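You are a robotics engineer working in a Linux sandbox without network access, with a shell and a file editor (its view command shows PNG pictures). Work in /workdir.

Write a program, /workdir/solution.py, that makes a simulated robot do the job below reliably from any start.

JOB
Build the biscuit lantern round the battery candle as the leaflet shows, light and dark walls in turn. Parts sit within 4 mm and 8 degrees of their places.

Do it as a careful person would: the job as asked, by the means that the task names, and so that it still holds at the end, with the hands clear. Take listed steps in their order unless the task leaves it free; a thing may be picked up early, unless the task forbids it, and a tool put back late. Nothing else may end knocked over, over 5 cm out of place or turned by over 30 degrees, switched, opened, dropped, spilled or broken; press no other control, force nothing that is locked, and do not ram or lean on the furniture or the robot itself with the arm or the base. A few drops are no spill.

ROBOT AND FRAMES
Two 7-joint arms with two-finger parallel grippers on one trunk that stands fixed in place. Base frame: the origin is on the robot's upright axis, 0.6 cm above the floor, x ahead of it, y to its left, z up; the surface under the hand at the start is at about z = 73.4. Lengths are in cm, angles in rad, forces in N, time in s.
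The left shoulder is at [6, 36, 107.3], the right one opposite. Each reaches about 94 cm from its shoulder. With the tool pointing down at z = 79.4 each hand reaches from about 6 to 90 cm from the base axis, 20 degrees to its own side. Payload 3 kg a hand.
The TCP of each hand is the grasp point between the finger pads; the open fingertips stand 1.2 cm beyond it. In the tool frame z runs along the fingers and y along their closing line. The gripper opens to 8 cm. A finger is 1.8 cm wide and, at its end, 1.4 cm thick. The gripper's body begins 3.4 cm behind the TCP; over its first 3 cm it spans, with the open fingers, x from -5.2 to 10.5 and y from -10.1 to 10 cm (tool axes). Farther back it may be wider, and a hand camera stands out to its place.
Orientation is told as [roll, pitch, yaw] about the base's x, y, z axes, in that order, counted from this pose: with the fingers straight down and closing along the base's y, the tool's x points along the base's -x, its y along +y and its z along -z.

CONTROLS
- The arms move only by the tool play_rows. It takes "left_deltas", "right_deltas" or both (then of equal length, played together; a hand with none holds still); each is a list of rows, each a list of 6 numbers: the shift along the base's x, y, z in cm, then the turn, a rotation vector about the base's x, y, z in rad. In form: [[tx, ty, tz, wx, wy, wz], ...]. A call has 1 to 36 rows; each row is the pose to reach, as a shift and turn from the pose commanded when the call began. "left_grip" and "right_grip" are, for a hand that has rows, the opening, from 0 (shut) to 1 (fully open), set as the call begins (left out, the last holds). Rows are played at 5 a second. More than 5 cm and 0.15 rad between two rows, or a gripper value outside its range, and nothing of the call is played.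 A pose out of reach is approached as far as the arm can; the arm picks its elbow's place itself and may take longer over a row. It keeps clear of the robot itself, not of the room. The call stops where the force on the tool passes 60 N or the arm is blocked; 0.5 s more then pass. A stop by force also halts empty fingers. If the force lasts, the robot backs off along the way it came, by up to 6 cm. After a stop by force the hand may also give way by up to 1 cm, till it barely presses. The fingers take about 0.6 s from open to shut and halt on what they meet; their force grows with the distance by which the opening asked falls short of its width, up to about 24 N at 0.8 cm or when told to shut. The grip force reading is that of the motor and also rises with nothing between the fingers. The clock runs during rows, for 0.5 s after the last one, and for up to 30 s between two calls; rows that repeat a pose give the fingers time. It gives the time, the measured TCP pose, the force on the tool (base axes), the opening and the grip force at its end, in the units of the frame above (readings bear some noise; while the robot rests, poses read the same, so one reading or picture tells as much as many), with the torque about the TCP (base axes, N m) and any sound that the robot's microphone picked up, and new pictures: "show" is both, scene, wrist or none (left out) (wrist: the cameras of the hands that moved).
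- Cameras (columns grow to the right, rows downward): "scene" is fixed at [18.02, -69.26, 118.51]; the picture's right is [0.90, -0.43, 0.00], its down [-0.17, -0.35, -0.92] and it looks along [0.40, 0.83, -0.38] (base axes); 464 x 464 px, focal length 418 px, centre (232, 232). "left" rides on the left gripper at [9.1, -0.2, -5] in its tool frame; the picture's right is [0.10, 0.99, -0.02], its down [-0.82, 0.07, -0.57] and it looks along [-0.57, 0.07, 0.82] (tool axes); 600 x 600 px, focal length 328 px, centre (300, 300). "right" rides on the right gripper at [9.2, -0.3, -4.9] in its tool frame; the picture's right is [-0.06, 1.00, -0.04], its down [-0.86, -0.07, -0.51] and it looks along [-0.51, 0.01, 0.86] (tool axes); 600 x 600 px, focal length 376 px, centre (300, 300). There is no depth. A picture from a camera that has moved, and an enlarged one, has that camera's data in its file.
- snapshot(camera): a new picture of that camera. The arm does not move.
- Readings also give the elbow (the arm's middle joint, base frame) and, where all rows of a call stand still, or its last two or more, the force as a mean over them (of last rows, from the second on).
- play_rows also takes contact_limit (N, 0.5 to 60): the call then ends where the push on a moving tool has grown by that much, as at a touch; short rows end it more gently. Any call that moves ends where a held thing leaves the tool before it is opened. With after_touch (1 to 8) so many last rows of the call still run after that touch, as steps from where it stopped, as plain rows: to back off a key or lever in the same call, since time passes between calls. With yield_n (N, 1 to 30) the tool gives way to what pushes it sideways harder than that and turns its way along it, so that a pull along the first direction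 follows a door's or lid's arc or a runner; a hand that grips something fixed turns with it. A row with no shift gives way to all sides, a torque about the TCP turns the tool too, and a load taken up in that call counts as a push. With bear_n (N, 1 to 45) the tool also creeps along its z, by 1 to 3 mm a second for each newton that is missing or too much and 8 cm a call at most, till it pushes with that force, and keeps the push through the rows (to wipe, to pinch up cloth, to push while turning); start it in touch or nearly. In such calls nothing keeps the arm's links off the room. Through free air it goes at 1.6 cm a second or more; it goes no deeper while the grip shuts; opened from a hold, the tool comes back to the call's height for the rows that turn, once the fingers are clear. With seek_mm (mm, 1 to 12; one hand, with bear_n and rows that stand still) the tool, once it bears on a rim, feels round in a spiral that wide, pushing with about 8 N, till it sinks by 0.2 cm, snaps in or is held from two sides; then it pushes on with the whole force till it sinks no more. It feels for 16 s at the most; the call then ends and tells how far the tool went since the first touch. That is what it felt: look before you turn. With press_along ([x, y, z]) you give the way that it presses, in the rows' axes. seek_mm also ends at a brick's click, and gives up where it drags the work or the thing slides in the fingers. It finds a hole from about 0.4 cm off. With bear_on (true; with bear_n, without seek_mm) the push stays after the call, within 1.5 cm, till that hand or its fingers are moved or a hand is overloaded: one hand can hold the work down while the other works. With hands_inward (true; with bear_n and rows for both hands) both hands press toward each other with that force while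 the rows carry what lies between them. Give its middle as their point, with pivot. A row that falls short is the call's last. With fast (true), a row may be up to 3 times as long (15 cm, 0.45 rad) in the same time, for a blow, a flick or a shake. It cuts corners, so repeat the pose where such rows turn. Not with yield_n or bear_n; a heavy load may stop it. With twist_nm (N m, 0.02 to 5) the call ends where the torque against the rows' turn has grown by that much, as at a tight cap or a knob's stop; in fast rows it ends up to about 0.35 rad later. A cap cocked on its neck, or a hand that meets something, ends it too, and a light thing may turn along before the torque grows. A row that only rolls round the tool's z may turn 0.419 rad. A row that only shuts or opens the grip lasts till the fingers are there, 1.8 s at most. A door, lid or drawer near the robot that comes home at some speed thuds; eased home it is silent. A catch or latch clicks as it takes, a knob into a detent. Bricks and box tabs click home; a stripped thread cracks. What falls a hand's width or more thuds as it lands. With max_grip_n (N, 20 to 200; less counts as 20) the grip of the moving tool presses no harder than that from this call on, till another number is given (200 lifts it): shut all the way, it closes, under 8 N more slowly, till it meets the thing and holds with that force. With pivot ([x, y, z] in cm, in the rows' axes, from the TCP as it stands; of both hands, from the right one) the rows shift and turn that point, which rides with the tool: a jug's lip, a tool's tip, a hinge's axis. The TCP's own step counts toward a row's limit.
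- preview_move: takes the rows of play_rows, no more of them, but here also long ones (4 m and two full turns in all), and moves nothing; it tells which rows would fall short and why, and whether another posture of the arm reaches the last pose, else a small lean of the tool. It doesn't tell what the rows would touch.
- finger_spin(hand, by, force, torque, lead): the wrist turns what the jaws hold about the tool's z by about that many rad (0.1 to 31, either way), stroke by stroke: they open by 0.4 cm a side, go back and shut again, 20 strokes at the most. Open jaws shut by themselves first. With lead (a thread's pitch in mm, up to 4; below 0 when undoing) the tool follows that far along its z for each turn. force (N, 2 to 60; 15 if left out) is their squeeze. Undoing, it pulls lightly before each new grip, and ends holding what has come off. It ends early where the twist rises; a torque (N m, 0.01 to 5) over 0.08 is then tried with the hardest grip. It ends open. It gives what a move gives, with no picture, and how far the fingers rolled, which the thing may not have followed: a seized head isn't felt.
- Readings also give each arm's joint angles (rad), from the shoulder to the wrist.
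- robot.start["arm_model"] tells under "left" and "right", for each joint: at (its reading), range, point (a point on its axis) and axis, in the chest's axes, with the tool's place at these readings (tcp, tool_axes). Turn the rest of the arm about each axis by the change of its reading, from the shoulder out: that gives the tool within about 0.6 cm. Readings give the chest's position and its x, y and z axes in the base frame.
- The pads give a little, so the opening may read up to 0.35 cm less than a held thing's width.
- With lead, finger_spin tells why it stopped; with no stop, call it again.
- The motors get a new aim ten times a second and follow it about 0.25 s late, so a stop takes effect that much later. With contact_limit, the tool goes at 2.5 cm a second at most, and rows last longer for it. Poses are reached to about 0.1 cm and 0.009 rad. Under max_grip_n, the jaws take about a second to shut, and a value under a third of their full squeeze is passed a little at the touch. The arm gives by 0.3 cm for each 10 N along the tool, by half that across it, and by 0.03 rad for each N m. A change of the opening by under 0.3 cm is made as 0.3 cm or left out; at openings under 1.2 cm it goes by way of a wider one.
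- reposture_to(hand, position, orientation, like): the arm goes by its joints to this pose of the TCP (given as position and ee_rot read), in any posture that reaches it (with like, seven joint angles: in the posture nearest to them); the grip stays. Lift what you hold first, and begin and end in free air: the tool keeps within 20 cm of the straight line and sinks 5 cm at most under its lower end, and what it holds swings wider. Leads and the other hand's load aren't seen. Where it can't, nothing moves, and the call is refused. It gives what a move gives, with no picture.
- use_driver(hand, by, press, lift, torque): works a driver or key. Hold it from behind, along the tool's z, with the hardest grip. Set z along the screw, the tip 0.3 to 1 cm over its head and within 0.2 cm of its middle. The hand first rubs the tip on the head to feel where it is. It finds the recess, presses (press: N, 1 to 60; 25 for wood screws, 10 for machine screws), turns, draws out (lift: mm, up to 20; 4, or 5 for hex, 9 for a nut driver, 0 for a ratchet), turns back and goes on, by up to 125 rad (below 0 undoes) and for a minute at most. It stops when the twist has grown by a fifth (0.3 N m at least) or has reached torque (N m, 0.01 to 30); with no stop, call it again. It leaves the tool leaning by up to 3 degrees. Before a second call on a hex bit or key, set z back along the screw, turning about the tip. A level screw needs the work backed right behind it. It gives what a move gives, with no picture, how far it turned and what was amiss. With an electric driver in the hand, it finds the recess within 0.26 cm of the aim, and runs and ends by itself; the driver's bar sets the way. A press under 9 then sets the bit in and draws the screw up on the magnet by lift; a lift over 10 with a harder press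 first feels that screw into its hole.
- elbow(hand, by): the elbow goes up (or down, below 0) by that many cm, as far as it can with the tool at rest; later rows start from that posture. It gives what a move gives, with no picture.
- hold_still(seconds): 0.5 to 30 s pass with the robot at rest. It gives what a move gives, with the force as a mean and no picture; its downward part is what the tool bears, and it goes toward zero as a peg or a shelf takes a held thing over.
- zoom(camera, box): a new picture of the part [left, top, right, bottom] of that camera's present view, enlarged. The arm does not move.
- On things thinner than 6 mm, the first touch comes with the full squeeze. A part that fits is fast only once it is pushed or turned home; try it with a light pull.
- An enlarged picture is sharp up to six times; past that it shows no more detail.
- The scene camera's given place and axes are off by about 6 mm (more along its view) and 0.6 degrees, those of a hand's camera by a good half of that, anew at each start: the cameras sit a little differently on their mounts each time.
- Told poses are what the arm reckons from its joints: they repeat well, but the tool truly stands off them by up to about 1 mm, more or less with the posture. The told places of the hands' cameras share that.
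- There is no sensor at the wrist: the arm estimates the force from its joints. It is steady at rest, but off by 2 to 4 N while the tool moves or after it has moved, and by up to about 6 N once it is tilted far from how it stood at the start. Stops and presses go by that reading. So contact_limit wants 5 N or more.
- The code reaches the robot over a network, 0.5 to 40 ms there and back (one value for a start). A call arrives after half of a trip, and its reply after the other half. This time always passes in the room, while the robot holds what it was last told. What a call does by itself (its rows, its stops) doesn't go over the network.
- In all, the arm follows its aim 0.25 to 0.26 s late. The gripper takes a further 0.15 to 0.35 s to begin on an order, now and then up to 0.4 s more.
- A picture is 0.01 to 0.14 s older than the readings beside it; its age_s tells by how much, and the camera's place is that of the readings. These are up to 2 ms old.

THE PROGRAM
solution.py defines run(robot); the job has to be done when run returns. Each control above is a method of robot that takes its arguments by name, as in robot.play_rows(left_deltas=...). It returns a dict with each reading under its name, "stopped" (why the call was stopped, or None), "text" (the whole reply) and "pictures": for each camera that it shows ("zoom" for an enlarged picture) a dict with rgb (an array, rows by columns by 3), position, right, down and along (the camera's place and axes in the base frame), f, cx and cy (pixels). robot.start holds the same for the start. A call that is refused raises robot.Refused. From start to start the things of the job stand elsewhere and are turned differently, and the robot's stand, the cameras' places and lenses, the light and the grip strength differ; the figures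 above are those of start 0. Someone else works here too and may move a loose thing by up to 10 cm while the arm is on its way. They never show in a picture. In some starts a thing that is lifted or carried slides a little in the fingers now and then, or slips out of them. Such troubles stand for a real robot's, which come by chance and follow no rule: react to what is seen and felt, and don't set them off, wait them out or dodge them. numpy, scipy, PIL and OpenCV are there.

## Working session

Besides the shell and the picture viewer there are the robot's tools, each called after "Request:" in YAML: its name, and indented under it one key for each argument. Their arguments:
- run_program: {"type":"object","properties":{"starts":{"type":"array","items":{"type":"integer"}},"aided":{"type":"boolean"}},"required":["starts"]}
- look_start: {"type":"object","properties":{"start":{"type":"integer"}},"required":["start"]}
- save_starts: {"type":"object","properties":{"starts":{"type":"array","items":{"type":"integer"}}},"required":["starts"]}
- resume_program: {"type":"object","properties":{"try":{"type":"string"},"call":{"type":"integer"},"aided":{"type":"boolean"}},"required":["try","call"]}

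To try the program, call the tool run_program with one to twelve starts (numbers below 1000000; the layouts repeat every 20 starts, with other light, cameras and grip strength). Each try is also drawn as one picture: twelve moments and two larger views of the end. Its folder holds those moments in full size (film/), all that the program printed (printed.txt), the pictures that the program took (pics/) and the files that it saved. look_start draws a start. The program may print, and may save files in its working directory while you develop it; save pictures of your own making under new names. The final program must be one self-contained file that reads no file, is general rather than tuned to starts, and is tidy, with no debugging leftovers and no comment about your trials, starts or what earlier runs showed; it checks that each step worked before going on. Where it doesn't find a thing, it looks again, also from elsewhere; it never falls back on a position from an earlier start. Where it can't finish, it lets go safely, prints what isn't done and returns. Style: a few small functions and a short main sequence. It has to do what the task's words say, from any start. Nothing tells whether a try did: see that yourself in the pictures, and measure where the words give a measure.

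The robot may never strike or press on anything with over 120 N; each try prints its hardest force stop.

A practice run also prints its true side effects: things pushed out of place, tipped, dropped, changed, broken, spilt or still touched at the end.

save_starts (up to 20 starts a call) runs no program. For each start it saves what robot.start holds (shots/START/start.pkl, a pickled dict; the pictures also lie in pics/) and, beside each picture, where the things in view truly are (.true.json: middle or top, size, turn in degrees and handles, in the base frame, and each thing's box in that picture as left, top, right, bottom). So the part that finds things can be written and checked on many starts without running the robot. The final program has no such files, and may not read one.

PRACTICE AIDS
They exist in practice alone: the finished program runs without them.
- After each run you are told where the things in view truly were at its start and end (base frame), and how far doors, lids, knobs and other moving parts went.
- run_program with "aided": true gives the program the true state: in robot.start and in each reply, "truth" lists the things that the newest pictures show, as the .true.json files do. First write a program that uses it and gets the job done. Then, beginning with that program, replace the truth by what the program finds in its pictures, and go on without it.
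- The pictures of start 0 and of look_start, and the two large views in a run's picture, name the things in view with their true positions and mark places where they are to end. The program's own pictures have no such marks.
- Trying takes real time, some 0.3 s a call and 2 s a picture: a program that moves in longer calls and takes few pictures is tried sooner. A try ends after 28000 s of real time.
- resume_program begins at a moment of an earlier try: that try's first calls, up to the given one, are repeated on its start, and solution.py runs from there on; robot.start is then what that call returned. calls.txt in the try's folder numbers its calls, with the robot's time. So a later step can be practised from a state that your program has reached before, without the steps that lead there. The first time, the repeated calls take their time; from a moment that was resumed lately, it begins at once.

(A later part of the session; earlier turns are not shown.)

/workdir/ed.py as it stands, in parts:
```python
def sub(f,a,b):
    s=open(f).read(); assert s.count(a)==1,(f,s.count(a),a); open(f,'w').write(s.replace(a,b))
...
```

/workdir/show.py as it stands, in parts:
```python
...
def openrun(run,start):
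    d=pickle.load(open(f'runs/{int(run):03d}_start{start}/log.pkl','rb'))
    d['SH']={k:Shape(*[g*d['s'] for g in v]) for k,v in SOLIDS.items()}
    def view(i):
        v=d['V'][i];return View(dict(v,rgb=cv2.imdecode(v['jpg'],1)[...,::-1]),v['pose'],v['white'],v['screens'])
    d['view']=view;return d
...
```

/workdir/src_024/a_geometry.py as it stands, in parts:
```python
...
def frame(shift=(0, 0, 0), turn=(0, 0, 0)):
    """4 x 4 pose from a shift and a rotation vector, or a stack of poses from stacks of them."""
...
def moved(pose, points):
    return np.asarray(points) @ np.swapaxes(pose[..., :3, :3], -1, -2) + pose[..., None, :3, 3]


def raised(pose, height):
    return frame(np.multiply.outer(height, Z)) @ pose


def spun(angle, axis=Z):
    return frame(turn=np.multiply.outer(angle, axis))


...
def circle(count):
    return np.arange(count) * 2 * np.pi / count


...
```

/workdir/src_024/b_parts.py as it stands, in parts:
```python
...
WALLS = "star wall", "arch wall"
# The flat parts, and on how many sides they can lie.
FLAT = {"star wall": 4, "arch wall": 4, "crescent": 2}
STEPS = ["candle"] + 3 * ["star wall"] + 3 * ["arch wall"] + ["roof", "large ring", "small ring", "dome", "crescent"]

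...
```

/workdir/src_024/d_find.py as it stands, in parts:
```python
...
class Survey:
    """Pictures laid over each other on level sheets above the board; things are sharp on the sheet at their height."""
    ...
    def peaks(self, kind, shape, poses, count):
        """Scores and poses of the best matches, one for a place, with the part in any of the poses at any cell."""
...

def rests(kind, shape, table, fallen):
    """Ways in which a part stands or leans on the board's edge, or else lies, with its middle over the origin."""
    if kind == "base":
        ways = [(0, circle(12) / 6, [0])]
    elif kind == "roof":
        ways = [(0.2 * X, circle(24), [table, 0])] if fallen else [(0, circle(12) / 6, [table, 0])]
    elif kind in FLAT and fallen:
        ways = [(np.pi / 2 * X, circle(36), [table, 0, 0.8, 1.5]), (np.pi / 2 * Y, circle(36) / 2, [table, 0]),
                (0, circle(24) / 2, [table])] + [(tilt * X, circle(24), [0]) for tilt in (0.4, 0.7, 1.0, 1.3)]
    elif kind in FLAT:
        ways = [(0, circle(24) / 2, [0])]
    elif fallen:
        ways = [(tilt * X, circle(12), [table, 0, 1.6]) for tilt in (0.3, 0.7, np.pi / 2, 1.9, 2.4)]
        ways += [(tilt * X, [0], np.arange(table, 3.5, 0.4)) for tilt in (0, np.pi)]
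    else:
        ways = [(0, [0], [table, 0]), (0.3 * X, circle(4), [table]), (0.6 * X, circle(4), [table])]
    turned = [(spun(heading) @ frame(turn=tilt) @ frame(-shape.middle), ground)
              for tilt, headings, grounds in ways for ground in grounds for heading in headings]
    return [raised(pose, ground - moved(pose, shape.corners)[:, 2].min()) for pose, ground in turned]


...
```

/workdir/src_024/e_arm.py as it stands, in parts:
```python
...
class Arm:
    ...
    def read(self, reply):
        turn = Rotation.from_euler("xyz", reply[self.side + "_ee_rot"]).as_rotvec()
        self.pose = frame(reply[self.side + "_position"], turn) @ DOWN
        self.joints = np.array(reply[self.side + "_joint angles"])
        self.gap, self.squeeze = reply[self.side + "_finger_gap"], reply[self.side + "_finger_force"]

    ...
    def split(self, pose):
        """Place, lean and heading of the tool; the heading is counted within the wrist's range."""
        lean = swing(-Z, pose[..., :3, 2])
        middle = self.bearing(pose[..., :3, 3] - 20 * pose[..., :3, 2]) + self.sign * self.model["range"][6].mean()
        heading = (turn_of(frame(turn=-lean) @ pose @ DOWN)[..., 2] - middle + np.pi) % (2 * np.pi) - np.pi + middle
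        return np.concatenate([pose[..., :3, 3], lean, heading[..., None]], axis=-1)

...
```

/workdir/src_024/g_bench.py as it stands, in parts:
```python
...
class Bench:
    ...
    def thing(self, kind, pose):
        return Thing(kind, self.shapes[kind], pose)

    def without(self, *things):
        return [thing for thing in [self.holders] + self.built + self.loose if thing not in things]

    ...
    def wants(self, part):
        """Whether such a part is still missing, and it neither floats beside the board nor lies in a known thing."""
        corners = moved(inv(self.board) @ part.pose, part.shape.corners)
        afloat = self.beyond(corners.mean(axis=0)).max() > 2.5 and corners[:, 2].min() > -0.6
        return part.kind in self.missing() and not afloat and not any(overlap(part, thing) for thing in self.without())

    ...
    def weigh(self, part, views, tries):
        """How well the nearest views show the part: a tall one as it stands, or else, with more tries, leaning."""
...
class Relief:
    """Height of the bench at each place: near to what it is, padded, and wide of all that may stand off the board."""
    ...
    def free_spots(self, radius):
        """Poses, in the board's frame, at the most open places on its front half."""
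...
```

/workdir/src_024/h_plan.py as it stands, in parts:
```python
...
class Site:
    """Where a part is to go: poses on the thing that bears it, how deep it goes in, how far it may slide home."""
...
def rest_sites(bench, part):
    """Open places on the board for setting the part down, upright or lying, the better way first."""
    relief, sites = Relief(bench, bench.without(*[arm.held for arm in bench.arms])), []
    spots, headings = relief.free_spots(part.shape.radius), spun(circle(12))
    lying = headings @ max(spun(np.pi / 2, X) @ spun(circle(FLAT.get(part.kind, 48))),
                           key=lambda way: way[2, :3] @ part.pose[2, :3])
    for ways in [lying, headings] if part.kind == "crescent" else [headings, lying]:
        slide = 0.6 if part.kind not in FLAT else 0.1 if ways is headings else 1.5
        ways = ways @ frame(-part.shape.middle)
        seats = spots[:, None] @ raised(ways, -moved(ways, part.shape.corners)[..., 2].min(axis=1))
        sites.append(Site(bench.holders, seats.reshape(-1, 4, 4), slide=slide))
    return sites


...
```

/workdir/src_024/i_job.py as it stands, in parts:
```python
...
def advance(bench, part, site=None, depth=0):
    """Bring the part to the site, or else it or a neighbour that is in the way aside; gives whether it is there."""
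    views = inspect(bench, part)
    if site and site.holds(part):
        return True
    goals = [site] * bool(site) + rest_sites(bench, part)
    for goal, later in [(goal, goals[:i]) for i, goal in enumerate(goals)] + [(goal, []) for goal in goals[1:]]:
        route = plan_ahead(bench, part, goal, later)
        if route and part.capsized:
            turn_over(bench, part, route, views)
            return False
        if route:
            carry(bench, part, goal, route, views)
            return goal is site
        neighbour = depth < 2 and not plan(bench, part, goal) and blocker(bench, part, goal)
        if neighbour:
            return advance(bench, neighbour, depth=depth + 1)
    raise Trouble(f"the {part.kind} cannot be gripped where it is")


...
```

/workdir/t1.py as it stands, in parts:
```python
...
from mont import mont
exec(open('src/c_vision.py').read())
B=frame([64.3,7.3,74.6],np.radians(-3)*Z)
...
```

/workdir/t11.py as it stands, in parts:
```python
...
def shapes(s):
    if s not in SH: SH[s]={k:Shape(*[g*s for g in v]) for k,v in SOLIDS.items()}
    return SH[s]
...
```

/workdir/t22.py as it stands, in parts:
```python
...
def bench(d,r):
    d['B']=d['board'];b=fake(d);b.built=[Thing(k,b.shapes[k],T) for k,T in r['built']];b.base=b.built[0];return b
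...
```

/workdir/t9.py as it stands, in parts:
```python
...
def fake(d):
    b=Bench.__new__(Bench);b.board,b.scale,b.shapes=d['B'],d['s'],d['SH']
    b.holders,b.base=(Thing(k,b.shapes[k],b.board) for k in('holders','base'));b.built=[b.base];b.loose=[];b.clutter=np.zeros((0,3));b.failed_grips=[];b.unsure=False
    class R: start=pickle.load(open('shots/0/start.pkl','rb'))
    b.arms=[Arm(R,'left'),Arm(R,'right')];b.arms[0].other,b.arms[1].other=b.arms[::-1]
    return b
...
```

```bash
cd /workdir && ls runs | tail -12 && grep -n "" runs/024_start745/log.txt | sed -n '/large ring/,$p' | cut -c1-200 | tail -n 150 | head -130
```

```text
023_start727
023_start728
024_start740
024_start742
024_start745
024_start746
024_start747
024_start750
024_start751
024_start752
024_start753
024_start759
483:1270.8 c860 plan crescent None 0.1s
484:1270.8 c860 plan crescent None 0.1s
485:1270.8 c860 TROUBLE the crescent cannot be gripped where it is
486:1301.6 c884 survey#263 [('cresc', 67.2, -17.3, 75.8, 67), (8,)]  []
487:1301.6 c884 plan crescent None 0.0s
488:1315.5 c890    fit#264 crescent q0.88 col0.71 n1 [-0.02 0.05 0.04 | 0.1 -0.0 -0.0] 
489:1315.5 c890 plan crescent None 0.0s
490:1315.5 c890 plan crescent None 0.0s
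491:1315.5 c890 plan crescent None 0.0s
492:1315.5 c890 plan crescent None 0.0s
493:1315.5 c890 plan crescent None 0.0s
494:1315.5 c890 plan crescent None 0.0s
495:1315.5 c890 plan crescent None 0.0s
496:1315.5 c890 plan crescent None 0.0s
497:1315.5 c890 plan crescent None 0.0s
498:1315.5 c890 plan crescent None 0.0s
499:1315.5 c890 TROUBLE the crescent cannot be gripped where it is
500:1345.5 c914 survey#265 [('cresc', 67.2, -17.2, 75.8, 67), (8,)]  []
501:1345.5 c914 plan crescent None 0.0s
502:1359.4 c920    fit#266 crescent q0.89 col0.72 n1 [-0.08 0.04 -0.05 | 0.7 0.3 0.7] 
503:1359.4 c920 plan crescent None 0.0s
504:1359.4 c920 plan crescent None 0.0s
505:1359.4 c920 plan crescent None 0.0s
506:1359.4 c920 plan crescent None 0.0s
507:1359.4 c920 plan crescent None 0.0s
508:1359.4 c920 plan crescent None 0.0s
509:1359.4 c920 plan crescent None 0.0s
510:1359.4 c920 plan crescent None 0.0s
511:1359.4 c920 plan crescent None 0.0s
512:1359.4 c920 plan crescent None 0.0s
513:1359.4 c920 TROUBLE the crescent cannot be gripped where it is
514:1382.4 c937 REPOSTURE right [0.543, -0.728, -0.681, 2.59, -0.468, 1.197, 0.187] [-0.211, -0.562, -0.009, 2.615, -0.002, 1.086, -0.218] None
515:1392.5 c945 survey#267 [('cresc', 67.2, -17.2, 75.8, 68), (8,)]  []
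516:1392.5 c945 plan crescent None 0.0s
517:1406.5 c951    fit#268 crescent q0.89 col0.69 n1 [-0.06 0.01 0.05 | 0.5 -0.6 0.2] 
518:1406.5 c951 plan crescent None 0.0s
519:1406.5 c951 plan crescent None 0.0s
520:1406.5 c951 plan crescent None 0.0s
521:1406.5 c951 plan crescent None 0.1s
522:1406.5 c951 plan crescent None 0.1s
523:1406.5 c951 plan crescent None 0.0s
524:1406.5 c951 plan crescent None 0.0s
525:1406.5 c951 plan crescent None 0.0s
526:1406.5 c951 plan crescent None 0.0s
527:1406.5 c951 plan crescent None 0.0s
528:1406.5 c951 TROUBLE the crescent cannot be gripped where it is
529:1429.6 c968 REPOSTURE right [0.241, -0.611, -0.421, 2.602, -0.264, 1.122, 0.005] [-0.211, -0.557, -0.007, 2.609, -0.005, 1.091, -0.218] None
530:1439.5 c976 survey#269 [('cresc', 67.2, -17.2, 75.8, 67), (8,)]  []
531:1439.5 c976 plan crescent None 0.0s
532:1452.5 c982    fit#270 crescent q0.90 col0.73 n1 [-0.02 0.02 -0.02 | 0.0 0.4 0.2] 
533:1452.5 c982 plan crescent None 0.0s
534:1452.5 c982 plan crescent None 0.0s
535:1452.5 c982 plan crescent None 0.0s
536:1452.5 c982 plan crescent None 0.0s
537:1452.5 c982 plan crescent None 0.0s
538:1452.5 c982 plan crescent None 0.0s
539:1452.5 c982 plan crescent None 0.0s
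540:1452.5 c982 plan crescent None 0.0s
541:1452.5 c982 plan crescent None 0.0s
542:1452.5 c982 plan crescent None 0.1s
543:1452.5 c982 TROUBLE the crescent cannot be gripped where it is
544:1482.7 c1006 survey#271 [('cresc', 67.2, -17.2, 75.8, 67), (8,)]  []
545:1482.7 c1006 plan crescent None 0.0s
546:1496.5 c1012    fit#272 crescent q0.89 col0.73 n1 [-0.08 -0.02 -0.01 | 0.2 -0.4 0.2] 
547:1496.5 c1012 plan crescent None 0.0s
548:1496.5 c1012 plan crescent None 0.0s
549:1496.5 c1012 plan crescent None 0.0s
550:1496.5 c1012 plan crescent None 0.0s
551:1496.5 c1012 plan crescent None 0.0s
552:1496.5 c1012 plan crescent None 0.0s
553:1496.5 c1012 plan crescent None 0.0s
554:1496.5 c1012 plan crescent None 0.0s
555:1496.5 c1012 plan crescent None 0.1s
556:1496.5 c1012 plan crescent None 0.0s
557:1496.5 c1012 TROUBLE the crescent cannot be gripped where it is
558:1519.2 c1029 REPOSTURE right [0.525, -0.716, -0.665, 2.59, -0.456, 1.19, 0.173] [-0.209, -0.562, -0.007, 2.615, -0.007, 1.084, -0.215] None
559:1529.1 c1037 survey#273 [('cresc', 67.2, -17.2, 75.7, 68), (8,)]  []
560:1529.1 c1037 plan crescent None 0.0s
561:1542.9 c1043    fit#274 crescent q0.90 col0.74 n1 [-0.07 0.03 0.11 | 0.5 -0.7 0.1] 
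562:1542.9 c1043 plan crescent None 0.0s
563:1542.9 c1043 plan crescent None 0.0s
564:1542.9 c1043 plan crescent None 0.1s
565:1542.9 c1043 plan crescent None 0.0s
566:1542.9 c1043 plan crescent None 0.0s
567:1542.9 c1043 plan crescent None 0.0s
568:1542.9 c1043 plan crescent None 0.0s
569:1542.9 c1043 plan crescent None 0.0s
570:1542.9 c1043 plan crescent None 0.0s
571:1542.9 c1043 plan crescent None 0.0s
572:1542.9 c1043 TROUBLE the crescent cannot be gripped where it is
573:1564.4 c1060 REPOSTURE right [0.236, -0.614, -0.415, 2.604, -0.26, 1.122, 0.007] [-0.215, -0.562, -0.005, 2.615, -0.002, 1.087, -0.218] None
574:1574.5 c1068 survey#275 [('cresc', 67.2, -17.2, 75.8, 67), (8,)]  []
575:1574.5 c1068 plan crescent None 0.0s
576:1587.4 c1074    fit#276 crescent q0.89 col0.72 n1 [-0.01 0.05 0.01 | 0.3 0.1 0.1] 
577:1587.4 c1074 plan crescent None 0.0s
578:1587.4 c1074 plan crescent None 0.0s
579:1587.4 c1074 plan crescent None 0.1s
580:1587.4 c1074 plan crescent None 0.1s
581:1587.4 c1074 plan crescent None 0.1s
582:1587.4 c1074 plan crescent None 0.1s
583:1587.4 c1074 plan crescent None 0.1s
584:1587.4 c1074 plan crescent None 0.1s
585:1587.4 c1074 plan crescent None 0.1s
586:1587.4 c1074 plan crescent None 0.1s
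587:1587.4 c1074 TROUBLE the crescent cannot be gripped where it is
588:1617.7 c1098 survey#277 [('cresc', 67.2, -17.2, 75.8, 68), (8,)]  []
589:1617.7 c1098 plan crescent None 0.0s
590:1631.2 c1104    fit#278 crescent q0.89 col0.69 n1 [-0.07 -0.01 0.07 | 0.7 -0.4 0.3] 
591:1631.2 c1104 plan crescent None 0.0s
592:1631.2 c1104 plan crescent None 0.0s
593:1631.2 c1104 plan crescent None 0.0s
594:1631.2 c1104 plan crescent None 0.0s
595:1631.2 c1104 plan crescent None 0.1s
596:1631.2 c1104 plan crescent None 0.0s
597:1631.2 c1104 plan crescent None 0.0s
598:1631.2 c1104 plan crescent None 0.0s
599:1631.2 c1104 plan crescent None 0.0s
600:1631.2 c1104 plan crescent None 0.0s
601:1631.2 c1104 TROUBLE the crescent cannot be gripped where it is
602:1654.3 c1121 REPOSTURE right [0.515, -0.712, -0.658, 2.59, -0.443, 1.187, 0.168] [-0.213, -0.557, -0.003, 2.608, -0.007, 1.094, -0.209] None
603:1664.4 c1129 survey#279 [('cresc', 67.2, -17.2, 75.8, 67), (8,)]  []
604:1664.4 c1129 plan crescent None 0.0s
605:1678.7 c1135    fit#280 crescent q0.89 col0.73 n1 [-0.03 0.01 0.06 | 0.1 -0.5 -0.2] 
606:1678.7 c1135 plan crescent None 0.0s
607:1678.7 c1135 plan crescent None 0.0s
608:1678.7 c1135 plan crescent None 0.0s
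609:1678.7 c1135 plan crescent None 0.0s
610:1678.7 c1135 plan crescent None 0.0s
611:1678.7 c1135 plan crescent None 0.0s
612:1678.7 c1135 plan crescent None 0.0s
```

```bash
cd /workdir && cat dev/log.py && cat t52.py t41.py t58.py build.sh && cat dev/inject.py
```

```text
# ======== development harness
import pickle,time,traceback
np.set_printoptions(precision=2,suppress=True,linewidth=200)
_J=[];_o=[None];_T=[0];_n=[0];_R=[];_V=[];_last=[None];_np=[0]
def L(*a): print(f'{_T[0]:6.1f} c{_n[0]}',*a,file=_o[0],flush=True)
def tw(T): x=twist_of(T);return '['+' '.join(f'{v:.2f}' for v in x[:3])+' | '+' '.join(f'{v:.1f}' for v in np.degrees(x[3:]))+']'
class Spy:
    def __init__(s,r): s.r=r;s.start=r.start;s.Refused=r.Refused
    def __getattr__(s,n):
        def f(**k):
            d=getattr(s.r,n)(**k);_n[0]+=1;_T[0]=d.get('time_s',_T[0])
            if 'time_s' in d: _last[0]=d
            snd=[l for l in d['text'].split('\n') if 'sound' in l.lower() or 'thud' in l.lower()]
            if max(d.get('left_finger_force',0),d.get('right_finger_force',0))>6.5 and max(_J[-1][4]['left_finger_force'],_J[-1][4]['right_finger_force'])<6.5: L('SQUEEZE',[d[a+b] for a in('left','right') for b in('_finger_gap','_finger_force')])
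            if 'time_s' in d: _J.append((_n[0],d['time_s'],n,{q:v for q,v in k.items() if 'deltas' not in q},{q:v for q,v in d.items() if q[:4] in('left','righ')}))
            if n=='reposture_to': L('REPOSTURE',k['hand'],_J[-2][4][k['hand']+'_joint angles'],d[k['hand']+'_joint angles'],d['stopped'])
            if snd: L('SOUND',snd)
            return d
        return f
def wrap(owner,name,after=None,before=None):
    get=(lambda:owner[name]) if isinstance(owner,dict) else (lambda:getattr(owner,name));f=get()
    def g(*a,**k):
        b=before(*a,**k) if before else None
        r=f(*a,**k)
        if after: after(r,b,*a,**k)
        return r
    if isinstance(owner,dict): owner[name]=g
    else: setattr(owner,name,g)
G=globals();_fits=[]
def _pic(v,b,arm,*a):
    v.id=len(_V);_V.append(dict(call=_n[0],side=arm.side,pose=v.pose,f=v.f,cx=v.centre[0]+.5,cy=v.centre[1]+.5,white=v.white,screens=[s.astype(np.float32) for s in v.screens],jpg=cv2.imencode('.jpg',v.rgb[...,::-1].astype(np.uint8),[1,97,cv2.IMWRITE_JPEG_SAMPLING_FACTOR,cv2.IMWRITE_JPEG_SAMPLING_FACTOR_444])[1]))
wrap(Arm,'picture',_pic)
wrap(G,'fit',lambda r,b,*a,**k:_fits.append(r))
wrap(G,'likeness',lambda r,b,kind,shape,pose,*a:_fits.append((pose,r)))
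def _rb(bench,t,*a,**k): _fits.clear();return t.pose,[(x.kind,x.pose) for x in bench.without(t)]
def _ra(r,b,bench,t,views,give,*a,**k):
    if t not in bench.without(): return
    pose=_fits[-1][0];q=max(f[1] for f in _fits[:-1])
    _R.append(dict(kind=t.kind,before=b[0],after=pose,others=b[1],views=[v.id for v in views],give=give,r=r,q=q))
    d=frame(t.shape.middle);D=np.eye(4);D[:3,:3]=pose[:3,:3]@b[0][:3,:3].T;D[:3,3]=(pose@d-b[0]@d)[:3,3]
    L(f'   fit#{len(_R)-1} {t.kind} q{q:.2f} col{_fits[-1][1]:.2f} n{len(_fits)-1}',tw(D),'' if r else 'FAIL')
wrap(Bench,'refit',_ra,_rb)
def _play(r,b,arm,goals,pace,gap=None,**k):
    if r or k: L('  play',arm.side,k,'miss',tw(inv(goals[-1])@arm.pose),'gap',arm.gap,arm.squeeze,'F',np.array(_last[0][arm.side+'_wrist_force']),r or '')
    if r: L('  TEXT',[l for l in _last[0]['text'].split('\n') if l[:5] not in('left_','time_','chest') and l[:6]!='right_'],arm.split(arm.pose),_last[0][arm.side+'_joint angles'])
wrap(Arm,'play_once',_play)
def _plan(r,b,bench,part,site,*a):
    if not r: return L('plan',part.kind,None,f'{time.process_time()-b:.1f}s')
    c,arm,tool,seat=r;L('plan',part.kind,f'cost {c:.2f}',arm.side,arm.split(tool),arm.split(site.bearer.pose@seat@inv(part.pose)@tool),f'{time.process_time()-b:.1f}s')
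wrap(G,'plan',_plan,lambda *a:time.process_time())
def _det(r,b,bench,views,guesses):
    _R.append(dict(kind='survey',views=[v.id for v in views],others=[(x.kind,x.pose) for x in bench.without()],built=[(x.kind,x.pose) for x in bench.built],known=b[0],guesses=b[1]))
    L(f'survey#{len(_R)-1}',[(p.kind[:5],*p.middle.round(1).tolist(),int(np.degrees(np.arccos(min(1,p.pose[2,2]))))) for p in bench.loose[len(b[0]):]]+[(len(views),)],'MISSING' if bench.missing() else '',bench.missing())
wrap(Bench,'detect',_det,lambda b,v,g:([(x.kind,x.pose) for x in b.loose],[(x.kind,x.pose) for x in g]))
wrap(G,'level_outlines',lambda r,b,views,m:(_R.append(dict(kind='scan',views=[v.id for v in views],target=m,points=r.astype(np.float32))),L(f'scan#{len(_R)-1}',len(r))))
wrap(G,'upside_down',lambda r,b,*a:L('UPSIDE_DOWN',r))
wrap(G,'locate',lambda r,b,bench,arm,*a,**k:L('  slip',tw(arm.hold@inv(b))),lambda bench,arm,*a,**k:arm.hold)
wrap(G,'seated',lambda r,b,bench,arm,part,site,seat:L('SEATED' if r else 'NOT SEATED',part.kind,tw(inv(site.bearer.pose@seat)@part.pose)))
wrap(Arm,'feel',lambda r,b,arm,*a:L('  feel',arm.gap,round(r,1)))
wrap(Arm,'pinch',lambda r,b,arm,w,once:L('PINCH',f'{w:.2f}',arm.gap,arm.squeeze,r,f'{_T[0]-b:.0f}s'),lambda *a,**k:_T[0])
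_B=[]
wrap(Bench,'__init__',lambda r,b,s,*a:(_B.append(s),L('base',tw(s.board),s.scale,[a.white for a in s.arms])))
wrap(Trouble,'__init__',lambda r,b,s,*a:L('TROUBLE',*a))
_run=run
def run(robot):
    _o[0]=open('log.txt','w');t0=time.time()
    try: _run(Spy(robot))
    except Exception: print(traceback.format_exc()[-900:])
    pickle.dump(dict(J=_J,R=_R,V=_V,s=_B[0].scale if _B else 1,board=_B[0].board if _B else None),open('log.pkl','wb'))
    L('real',time.time()-t0,'cpu',time.process_time())
# t52.py RUN:START fit# : why no plan
from show import *
from t9 import fake
def state(a,n):
    d=openrun(*a.split(':'));b=fake(dict(B=d['board'],s=d['s'],SH=d['SH']));r=d['R'][n]
    T=[b.thing(k,T) for k,T in r['others'][1:]];p=b.thing(r['kind'],r['after'])
    b.built=[t for t in T if norm((t.middle-b.board[:3,3])[:2])<6];b.base=b.built[0];b.loose=[t for t in T if t not in b.built]+[p]
    if p.kind in WALLS and p.pose[2,2]<.99 and upside_down(p,b.scale,[d['view'](i) for i in r['views']]): p.pose=p.pose @ frame(2 * p.shape.middle, np.pi * Y)
    return b,p
if __name__=='__main__':
    b,p=state(sys.argv[1],int(sys.argv[2]));rel=Relief(b,b.without(p))
    print(p.middle,p.pose[:3,2],moved(inv(b.board)@p.pose,p.shape.corners)[:,2].min())
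    for arm in b.arms:
      for height,slack,headings,aw in GRIPS[p.kind][:8]:
        tools = p.pose @ frame(height * b.scale * Z) @ spun(headings)[:, None] @ DOWN @ spun(PITCHES, Y)
        roomy = moved(inv(tools) @ p.pose, p.shape.corners)[..., 2].min(axis=-1) > -3.3
        tools = tools[roomy & (tools[..., 2, 2] < -0.5) & (abs(tools[..., 2, 1]) < 0.25)]
        if not len(tools): continue
        w=width_of(p,tools[0]);rise,c=rel.strain(tools,arm.points(w+OPENING))
        print(arm.side,height,rise.round(2),rel.reached(arm,raised(tools,rise))*1)
from show import *
from t9 import fake
d=openrun(*sys.argv.pop(1).split(":"))
def setup(n):
    r=d['R'][n];b=fake(dict(B=d['board'],s=d['s'],SH=d['SH']))
    b.built=[b.thing(k,T) for k,T in r['built']];b.base=b.built[0]
    b.loose=[b.thing(k,T) for k,T in r['known']]
    return b,[d['view'](i) for i in r['views']],[b.thing(k,T) for k,T in r['guesses']]
for n in map(int,sys.argv[1:]):
    b,V,G=setup(n);t0=time.time();b.detect(V,G)
    print(n,[(p.kind[:5],*p.middle.round(1).tolist(),int(np.degrees(np.arccos(min(1,p.pose[2,2]))))) for p in b.loose],b.missing(),time.time()-t0)
    pickle.dump([(p.kind,p.pose) for p in b.loose],open(f'v/l405_{n}.pkl','wb'))
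from t11 import *
import t11
t11.ALL=True
files=sorted(glob.glob('v/det1??.pkl'))
for seed in range(int(sys.argv[2]),int(sys.argv[3])):
    g=np.random.default_rng(seed);f=files[seed%len(files)]
    d=pickle.load(open(f,'rb'));d['SH']=shapes(d['s']);b=fake(d);b.loose=[b.thing(k,T) for k,T in d['loose']]
    k={'wall':g.integers(1,7),'crescent':11,'dome':10,'candle':0,'roof':7}[sys.argv[1]]
    if b.missing(): continue
    for kind in STEPS[:k]:
        p=min((p for p in b.loose if p.kind==kind),key=lambda p:g.random());s=site_for(b,kind);p.pose=s.bearer.pose@s.seats[0];b.loose.remove(p);b.built.append(p)
    p=next(p for p in b.loose if p.kind==STEPS[k]);b.loose.remove(p);T0=p.pose
    for i in range(500):
        T=frame([*g.normal(0,1+i/40,2),0])@T0@spun(g.normal(0,.4) if p.kind in FLAT else g.uniform(0,7))@spun(g.choice([-1,1])*float(sys.argv[4]),X)
        p.pose=raised(T,b.board[2,3]-moved(T,p.shape.corners)[:,2].min())
        if clear(b,p,.1) and b.beyond(moved(inv(b.board),[p.middle])[0]).max()<0: break
    b.loose.append(p);w=moved(inv(b.board),[p.middle])[0,:2].round(),round(np.degrees(np.arctan2(-p.pose[1,2],-p.pose[0,2])))
    dry(b,[x for x in STEPS[k:] if x==STEPS[k]],False);print(seed,f[5:8],k,*w,*out,flush=True)
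#!/bin/sh
cat src/*.py "$@" > solution.py && python3 -c "import solution"
_DROPS={(69.44,-2.9):(2,'drop'),(66.16,8.91):(11,'mid'),(66.32,.22):(1,'mid'),(73.55,2.01):(12,'drop'),(69.49,-1.74):(12,'mid'),(63.55,11.18):(12,'drop'),(71.74,4.83):(11,'mid'),(63.05,-1.23):(1,'mid'),(64.22,7.29):(10,'mid'),(58.78,14.37):(12,'drop')}
def _drop(r,b,bench,arm,part,tool,views):
    for xy,(n,how) in list(_DROPS.items()):
        if norm(bench.board[:2,3]-xy)<.5 and len(bench.built)==n:
            del _DROPS[xy];L('INJECT DROP',part.kind,how)
            if how=='mid':
                g=frame(.25*(bench.base.middle-part.middle)*[1,1,0])@tool
                travel(bench,arm,g);arm.jaws(arm.gap+.9);arm.jaws(arm.gap-.6)
            else: arm.move(raised(tool,3.5)@spun(-.15,X),pace=1);arm.jaws(arm.gap+.9);arm.move(raised(tool,8),pace=1);arm.jaws(arm.gap-.6)
            raise Trouble('injected')
wrap(G,'pick',_drop)
```

```bash
cd /workdir && grep -n "plan\|SEATED\|TROUBLE\|survey#\|PINCH\|INJECT" runs/024_start745/log.txt | awk -F: '$1<470' | cut -c1-230 | awk 'NR<=14 || /c5[6-9][0-9] |c6[0-9][0-9] /' | uniq -f2 -c | head -70
```

```text
      1 3:  87.5 c52 survey#1 [('dome', 50.8, 26.4, 75.5, 0), ('star ', 55.4, 23.2, 78.7, 0), ('small', 47.3, -11.5, 75.0, 0), ('roof', 71.4, -18.2, 77.6, 0), ('candl', 45.8, -0.3, 75.6, 23), ('star ', 74.3, 23.4, 78.7, 0), ('arch ', 63.2
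      1 4:  87.5 c52 plan roof cost -0.15 right [ 71.36 -18.2   78.88   0.     0.    -0.     0.34] [66.33  0.34 88.46  0.    0.   -0.    0.21] 0.4s
      1 5:  87.5 c52 plan large ring cost 1.94 right [ 55.69 -29.21  75.99  -0.03  -0.01   0.    -1.63] [66.    0.19 87.12  0.16 -0.31  0.    0.47] 0.3s
      1 6:  87.5 c52 plan small ring cost 0.69 right [ 47.3  -11.53  75.91   0.01  -0.     0.     0.47] [66.33  0.35 88.16  0.    0.   -0.    0.47] 1.2s
      1 7:  87.5 c52 plan dome cost 0.61 left [50.81 26.36 75.9   0.   -0.01  0.    1.26] [66.34  0.34 89.32  0.    0.   -0.   -0.05] 0.6s
      1 8:  87.5 c52 plan candle cost 1.01 right [45.57 -0.26 76.11 -0.01 -0.05  0.   -0.05] [66.33  0.34 78.62 -0.29  0.19  0.    0.99] 1.1s
      1 10: 111.7 c56 plan candle cost 1.00 left [45.53 -0.1  76.1  -0.   -0.05  0.   -0.04] [66.33  0.34 78.62  0.31  0.16 -0.   -1.1 ] 1.3s
      1 18: 157.6 c84 PINCH 3.44 3.36 1.6 True 23s
      1 19: 159.1 c85 INJECT DROP candle mid
      1 20: 162.8 c88 TROUBLE injected
      1 23: 205.3 c122 survey#6 [('dome', 50.9, 26.4, 75.6, 0), ('star ', 55.4, 23.2, 78.8, 0), ('candl', 52.5, -0.1, 76.1, 1), ('small', 47.3, -11.6, 75.0, 0), ('roof', 71.4, -18.2, 77.6, 0), ('star ', 74.3, 23.4, 78.7, 0), ('arch ', 63.
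      1 24: 205.3 c122 plan candle cost 0.52 right [52.52 -0.16 76.66  0.01 -0.02  0.    0.71] [66.34  0.33 78.62  0.    0.   -0.    1.51] 2.2s
      1 26: 227.9 c126 plan candle cost 0.51 right [52.47 -0.04 76.8   0.01 -0.    0.    0.69] [66.34  0.33 78.62  0.    0.   -0.    1.51] 2.3s
      1 34: 264.1 c152 PINCH 3.44 3.38 2.3 True 22s
      1 310: 801.1 c567 SEATED roof [0.02 0.05 0.04 | 0.1 0.1 0.3]
      1 311: 803.3 c568 plan large ring cost 2.39 right [ 55.69 -29.29  75.6    0.23  -0.07   0.    -1.37] [66.03  0.33 86.73  0.08 -0.16  0.    0.46] 0.2s
      2 314: 830.7 c582 plan large ring None 0.1s
      1 316: 830.7 c582 plan large ring cost 2.45 right [ 55.7  -29.26  76.07  -0.4    0.03   0.     1.5 ] [66.7   0.15 87.08  0.43  0.65 -0.   -0.58] 0.1s
      3 320: 860.7 c597 plan crescent None 0.4s
      1 323: 860.7 c597 plan crescent cost 0.21 right [ 49.29 -25.8   78.55  -0.     0.     0.     1.04] [52.86 -4.69 78.51 -0.   -0.    0.    0.47] 0.1s
      1 324: 860.7 c597 plan crescent None 0.3s
      1 325: 860.7 c597 plan crescent cost 0.21 right [ 49.29 -25.8   78.55  -0.     0.     0.     1.04] [ 65.08 -18.61  78.51  -0.    -0.     0.     0.47] 0.1s
      1 326: 860.7 c597 plan crescent cost 4.68 right [ 65.08 -18.61  79.16   0.56   0.28  -0.     2.04] [51.45 -3.77 74.92 -0.52 -0.79  0.    2.56] 0.7s
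      1 333: 885.3 c611 PINCH 0.65 0.68 1.1 True 9s
      1 342: 897.5 c627 NOT SEATED crescent [0.00 0.00 0.00 | 0.0 0.0 -0.0]
      1 343: 897.5 c627 TROUBLE the crescent does not sit right
      1 344: 931.0 c651 survey#185 [('dome', 50.9, 26.4, 75.6, 0), ('small', 47.3, -11.6, 75.1, 0), ('large', 55.7, -29.3, 74.9, 22), (8,)] MISSING ['crescent']
      1 345: 956.8 c659 survey#186 [('cresc', 67.0, -17.3, 76.4, 86), (3,)]  []
      1 346: 956.8 c659 plan large ring cost 2.45 right [ 55.7  -29.33  76.07  -0.09   0.03   0.     1.47] [66.79  0.26 87.11  0.15  0.46 -0.   -0.32] 0.1s
      1 349: 982.6 c671 plan large ring cost 2.50 right [ 55.66 -29.28  76.06  -0.4    0.08   0.     1.46] [66.69  0.2  87.01  0.43  0.65 -0.   -0.58] 0.1s
      1 357:1019.2 c697 PINCH 5.35 5.28 2.0 True 23s
```

```bash
cd /workdir && export OMP_NUM_THREADS=1 && ./build.sh && python3 t52.py 24:745 262; cat show.py | head -40; cat t9.py t11.py
```

```text
[ 67.14 -17.19  75.84] [0.78 0.51 0.36] -0.04188277791023701
left 4.1 [0.   0.   5.3  6.11 7.78 8.32 8.88 9.6  9.6  8.88 8.32 7.78 6.11 5.3  0.   0.  ] [0 0 0 0 0 0 0 0 0 0 0 0 0 0 0 0]
right 4.1 [0.   0.   5.3  6.11 7.78 8.32 8.88 9.6  9.6  8.88 8.32 7.78 6.11 5.3  0.   0.  ] [1 1 1 1 1 0 0 0 0 0 0 1 1 1 1 1]
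from data import *
def openrun(run,start):
    d=pickle.load(open(f'runs/{int(run):03d}_start{start}/log.pkl','rb'))
    d['SH']={k:Shape(*[g*d['s'] for g in v]) for k,v in SOLIDS.items()}
    def view(i):
        v=d['V'][i];return View(dict(v,rgb=cv2.imdecode(v['jpg'],1)[...,::-1]),v['pose'],v['white'],v['screens'])
    d['view']=view;return d
def overlay(v,sh,T,screens,size=480):
    P=moved(T,sh.outline(T,v.pose[:3,3],v.screens+screens)[0]);u=v.project(moved(T,sh.corners))
    c=np.clip((u.min(0)+u.max(0))/2,0,600);h=min(np.ptp(u,axis=0).max()*.7+15,300);k=size/2/h
    im=cv2.warpAffine((v.rgb[...,::-1]/255)**.75*255,np.array([[k,0,size/2-k*c[0]],[0,k,size/2-k*c[1]]]),(size,size)).astype(np.uint8)
    for p in (v.project(P)-c)*k+size/2:
        if abs(p).max()<3000: cv2.circle(im,tuple((p*16).astype(int).tolist()),8,(0,255,0),-1,cv2.LINE_AA,4)
    return im
if __name__=='__main__':
    ims=[];lab=[]
    for a in sys.argv[1:]:
        if ':' in a: d=openrun(*a.split(':'));nm=a;continue
        r=d['R'][int(a)]
        for i in r['views']:
            v=d['view'](i)
            if r['kind']=='survey': ims.append(draw(v,[(d['SH'][k],T) for k,T in r['others'][2:]]))
            else: ims.append(overlay(v,d['SH'][r['kind']],r['after'],[moved(T,d['SH'][k].triangles) for k,T in r['others']]))
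            lab.append(f"{nm} #{a} {r['kind']} {r.get('q',0):.2f}")
    mont(ims,'v/a.jpg',min(4,len(ims)),400,lab)
from data import *
def fake(d):
    b=Bench.__new__(Bench);b.board,b.scale,b.shapes=d['B'],d['s'],d['SH']
    b.holders,b.base=(Thing(k,b.shapes[k],b.board) for k in('holders','base'));b.built=[b.base];b.loose=[];b.clutter=np.zeros((0,3));b.failed_grips=[];b.unsure=False
    class R: start=pickle.load(open('shots/0/start.pkl','rb'))
    b.arms=[Arm(R,'left'),Arm(R,'right')];b.arms[0].other,b.arms[1].other=b.arms[::-1]
    return b
if __name__=='__main__':
  for f in sets():
    if sys.argv[1:] and f[-11:-8] not in sys.argv: continue
    d=prep(f);V=[l['view'] for l in d['log'] if l['tag']=='survey'];t0=time.time()
    b=fake(d);b.detect(V,[])
    print(d['name'],b.missing(),' '.join(f"{p.kind[:4]} {min(norm(p.middle-t['centre']) for t in d['parts'] if t['kind']==p.kind):.2f}" for p in b.loose),round(time.time()-t0))
    pickle.dump(dict(B=d['B'],s=d['s'],loose=[(p.kind,p.pose) for p in b.loose]),open(f'v/det{d["name"]}.pkl','wb'))
import data as D
from t9 import *
out=[]
ln=lambda T:int(round(np.degrees(np.arccos(min(1,-T[2,2])))))
def carry(b,part,site,r,views):
    c,arm,tool,seat=r;hold=inv(tool)@part.pose;end=site.bearer.pose@seat@inv(hold)
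    arm.aim=raised(tool,10);o=outlook(b,arm,part,raised(end,site.depth),hold)
    s=f"{part.kind[:2]}:{arm.side[0]}{ln(tool)}/{ln(end)}"+('E' if part.kind in FLAT and width_of(part,tool)>2 else '')+('!W' if norm(o-arm.other.home)<1 else '')+(f'${c:.1f}' if c>2 else '')
    if not site.depth: s='ASIDE('+s+('L' if seat[2,2]<.5 else '')+')'
    if not site.depth or c>2 or '!' in s or ALL: out.append(s)
    part.pose=site.bearer.pose@seat
ALL=False
D.carry=carry;D.inspect=lambda *a:[];D.stand_back=lambda *a:None
class Stop(Exception): pass
def stop(*a): raise Stop
def dry(b,steps=STEPS,room=True):
    out.clear();D.print=lambda *a:out.append(str(a[0]).upper());D.survey=lambda *a:None
    for k in ("roof", "large ring", "small ring", "dome")*room: persist(b,make_room,k,3)
    b.unsure=False
    D.survey=stop
    try:
        for k in steps:
            if not persist(b,add,k,12): raise Stop
    except (Stop,Trouble): out.append('FAILED');return False
    return True
SH={}
def shapes(s):
    if s not in SH: SH[s]={k:Shape(*[g*s for g in v]) for k,v in SOLIDS.items()}
    return SH[s]
def settle(b,kind,xy,heading):
    e=b.beyond(np.array(xy));i=e.argmax();T=frame([*xy,0])@spun(heading);r=b.shapes[kind].corners[:,0].max()
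    if e[i]>r-.3: return raised(T,-1.2*b.scale)
    if e[i]>0:
        n=np.eye(3)[i]*np.sign(xy[i]-BOARD_MIDDLE[i]);a=np.arcsin(min(.65,1.2/(r+e[i])));p=np.r_[xy,0]-e[i]*n
        return frame(p,a*np.cross(Z,n))@frame(-p)@T
    return T
def clear(b,t,gap):
    P=moved(t.pose,t.shape.corners if 'wall' not in t.kind else t.shape.points[::5])[:,:2]
    return all(cKDTree(moved(o.pose,o.shape.points)[:,:2]).query(P)[0].min()>(gap if o.kind!='holders' else .1) for o in b.without())
def synth(seed):
    g=np.random.default_rng(seed);s=g.choice([.925,.96,1.]);U=g.uniform
    b=fake(dict(B=frame([U(58,77),U(-6,20),U(73.7,75.7)],U(-.13,.13)*Z),s=s,SH=shapes(s)))
    def put(kind,f,gap):
        while True:
            t=b.thing(kind,b.board@f())
            if clear(b,t,gap) and t.middle[0]<89: return b.loose.append(t)
    for i,(x,y) in enumerate([(x,y) for x in(-10.4,-2.6,5.2) for y in(16.4,25)]):
        put(g.permutation(b.missing()[1:7-i])[0] if 0 else str(g.choice([k for k in b.missing() if 'wall' in k])),lambda:frame([s*x+U(-2.7,2.7),s*y+U(-2.3,2.3),0])@spun(np.pi/2+U(-.35,.35)),1)
    put('roof',lambda:frame([s*7+U(-5,4),-23*s+U(-7,7),0])@spun(U(0,6)),.8)
    put('crescent',lambda:frame([-15*s+U(-3,3),-26*s+U(-3,3),0])@spun(U(0,6)),.8)
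    for k in 'candle','large ring','small ring','dome': put(k,lambda:settle(b,k,[s*U(-21.5,16.5),s*U(-33,28)],U(0,6)),.8)
    return b
def where(b): return ' '.join(f"{p.kind[:2]}({q[0]:.0f},{q[1]:.0f})" for p in b.loose if 'wall' not in p.kind for q in moved(inv(b.board),[p.middle]))
if __name__=='__main__':
  for n in range(int(sys.argv[1]),int(sys.argv[2])):
    if 100<=n<120:
        if not glob.glob(f'v/det{n}.pkl'): continue
        d=pickle.load(open(f'v/det{n}.pkl','rb'));d['SH']=shapes(d['s']);b=fake(d);b.loose=[b.thing(k,T) for k,T in d['loose']]
    else: b=synth(n)
    w=where(b);ok=dry(b)
    if out: print(n,*out,'' if ok else f'{b.board[:2,3].round()} {w}',flush=True)
```

```bash
cd /workdir && export OMP_NUM_THREADS=1 && cat ed.py && python3 - <<'E'
from ed import *
sub('src/b_parts.py','''# The flat parts, and on how many sides they can lie.
FLAT = {"star wall": 4, "arch wall": 4, "crescent": 2}
''','''# The flat parts, on how many sides they can lie, and the crescent's tilt when it rests on its rim and its stem's tip.
FLAT, EDGEWISE = {"star wall": 4, "arch wall": 4, "crescent": 2}, 1.2
''')
sub('src/d_find.py' if 'def rests' in open('src/d_find.py').read() else 'src/c_vision.py','''        ways = [(np.pi / 2 * X, circle(36), [table, 0, 0.8, 1.5]), (np.pi / 2 * Y, circle(36) / 2, [table, 0]),
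                (0, circle(24) / 2, [table])] + [(tilt * X, circle(24), [0]) for tilt in (0.4, 0.7, 1.0, 1.3)]
''','''        edgewise = (np.pi / 2 * Y, circle(36) / 2) if kind in WALLS else (EDGEWISE * Y, circle(36))
        ways = [(np.pi / 2 * X, circle(36), [table, 0, 0.8, 1.5]), (*edgewise, [table, 0])]
        ways += [(tilt * X, circle(24), [table]) for tilt in (0, 1.3, 1.85)]
        ways += [(tilt * X, circle(24), [0]) for tilt in (0.4, 0.7, 1.0, 1.3)]
''')
sub('src/h_plan.py','''    """Open places on the board for setting the part down, upright or lying, the better way first."""
    relief, sites = Relief(bench, bench.without(*[arm.held for arm in bench.arms])), []
    spots, headings = relief.free_spots(part.shape.radius), spun(circle(12))
    lying = headings @ max(spun(np.pi / 2, X) @ spun(circle(FLAT.get(part.kind, 48))),
                           key=lambda way: way[2, :3] @ part.pose[2, :3])
    for ways in [lying, headings] if part.kind == "crescent" else [headings, lying]:
        slide = 0.6 if part.kind not in FLAT else 0.1 if ways is headings else 1.5
        ways = ways @ frame(-part.shape.middle)
        seats = spots[:, None] @ raised(ways, -moved(ways, part.shape.corners)[..., 2].min(axis=1))
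        sites.append(Site(bench.holders, seats.reshape(-1, 4, 4), slide=slide))
''','''    """Open places on the board for setting the part down: standing (the crescent on its rim), or else lying."""
    relief, sites = Relief(bench, bench.without(*[arm.held for arm in bench.arms])), []
    spots, sides = relief.free_spots(part.shape.radius), spun(circle(FLAT.get(part.kind, 48)))
    for tilt, slide in (EDGEWISE * (part.kind == "crescent") * Y, 0.1), (np.pi / 2 * X, 1.5):
        nearest = max(frame(turn=tilt) @ sides, key=lambda way: way[2, :3] @ part.pose[2, :3])
        ways = spun(circle(12)) @ nearest @ frame(-part.shape.middle)
        seats = spots[:, None] @ raised(ways, -moved(ways, part.shape.corners)[..., 2].min(axis=1))
        sites.append(Site(bench.holders, seats.reshape(-1, 4, 4), slide=slide if part.kind in FLAT else 0.6))
''')
sub('src/i_job.py','''        if neighbour:
            return advance''','''        if neighbour and (goal is not site or part.kind in FLAT or neighbour.kind not in FLAT):
            return advance''')
E
./build.sh && python3 t41.py 24:752 232 233 & 
sleep 3; cd /workdir; python3 t41.py 24:745 185; wait
```

```text
def sub(f,a,b):
    s=open(f).read(); assert s.count(a)==1,(f,s.count(a),a); open(f,'w').write(s.replace(a,b))
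def between(f,a,b,new):
    s=open(f).read(); i=s.index(a); j=s.index(b,i+1) if b else len(s); open(f,'w').write(s[:i]+new+s[j:])
232 [] ['crescent'] 6.2844767570495605
233 [('cresc', 50.9, -20.2, 76.3, 106)] [] 6.305884599685669
185 [('dome', 50.9, 26.4, 75.6, 0), ('small', 47.3, -11.6, 75.1, 1), ('large', 55.7, -29.3, 74.9, 22)] ['crescent'] 12.729261636734009
```

```bash
cd /workdir && export OMP_NUM_THREADS=1 && grep -n "survey#" runs/024_start752/log.txt | cut -c1-120 | sed -n 2,14p; cat > t60.py <<'E'
from show import *
from t9 import fake
d=openrun(*sys.argv.pop(1).split(":"))
for n in map(int,sys.argv[1:]):
    r=d['R'][n];b=fake(dict(B=d['board'],s=d['s'],SH=d['SH']))
    b.built=[b.thing(k,T) for k,T in r['built']];b.base=b.built[0];V=[d['view'](i) for i in r['views']]
    S=Survey(V,b.board);k='crescent'
    for sc,T in S.peaks(k,b.shapes[k],rests(k,b.shapes[k],-1.2*b.scale,True),3):
        p=b.thing(k,T);m0=p.middle;t0=T[2,:3];m=b.weigh(p,V,1)
        print(n,len(V),round(float(sc),2),m0,t0,'->',round(m,2),p.middle,p.pose[2,:3],b.wants(p))
E
python3 t60.py 24:752 232 233 & python3 t60.py 24:745 185 186; wait
```

```text
6: 120.5 c62 survey#2 [('arch ', 68.2, 27.6, 80.3, 0), (3,)]  []
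401:1057.3 c723 survey#231 [(8,)] MISSING ['crescent']
402:1078.3 c731 survey#232 [(3,)] MISSING ['crescent']
403:1094.8 c737 survey#233 [(3,)] MISSING ['crescent']
404:1114.7 c745 survey#234 [(3,)] MISSING ['crescent']
405:1132.8 c753 survey#235 [(3,)] MISSING ['crescent']
406:1149.7 c759 survey#236 [(3,)] MISSING ['crescent']
408:1186.2 c783 survey#237 [(8,)] MISSING ['crescent']
409:1207.5 c791 survey#238 [(3,)] MISSING ['crescent']
410:1226.9 c799 survey#239 [(3,)] MISSING ['crescent']
412:1265.9 c823 survey#240 [(8,)] MISSING ['crescent']
414:1305.3 c847 survey#241 [(8,)] MISSING ['crescent']
415:1322.7 c853 survey#242 [(3,)] MISSING ['crescent']
232 3 0.31 [ 51.24 -20.1   75.16] [0. 1. 0.] -> 0.43 [ 51.21 -20.1   75.63] [0.01 1.   0.09] True
232 3 0.11 [ 51.43 -23.49  75.98] [ 0.    0.96 -0.28] -> 0 [ 51.43 -23.49  75.98] [ 0.    0.96 -0.28] True
232 3 0.07 [ 50.01 -23.17  76.17] [-0.93  0.    0.36] -> 0 [ 50.01 -23.17  76.17] [-0.93  0.    0.36] True
233 3 0.33 [ 51.24 -20.1   75.98] [ 0.    0.96 -0.28] -> 0.59 [ 50.94 -20.18  76.31] [ 0.08  0.95 -0.29] True
233 3 0.1 [ 51.43 -23.49  75.98] [ 0.    0.96 -0.28] -> 0 [ 51.43 -23.49  75.98] [ 0.    0.96 -0.28] True
233 3 0.07 [ 53.21 -23.19  76.17] [-0.93  0.    0.36] -> 0 [ 53.21 -23.19  76.17] [-0.93  0.    0.36] True
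185 8 0.15 [ 67.78 -16.96  75.89] [-0.93  0.    0.36] -> 0 [ 67.78 -16.96  75.89] [-0.93  0.    0.36] True
185 8 0.09 [ 46.95 -13.37  74.92] [0. 1. 0.] -> 0 [ 46.95 -13.37  74.92] [0. 1. 0.] True
185 8 0.08 [59.85  2.12 74.74] [-0.93  0.    0.36] -> 0 [59.85  2.12 74.74] [-0.93  0.    0.36] False
186 3 0.24 [ 67.16 -17.32  75.89] [-0.93  0.    0.36] -> 0.84 [ 67.17 -17.23  75.81] [-0.93  0.    0.38] True
186 3 0.21 [ 68.61 -16.4   74.74] [-0.93  0.    0.36] -> 0 [ 68.61 -16.4   74.74] [-0.93  0.    0.36] True
186 3 0.06 [ 70.84 -15.93  74.92] [0. 1. 0.] -> 0 [ 70.84 -15.93  74.92] [0. 1. 0.] True
```

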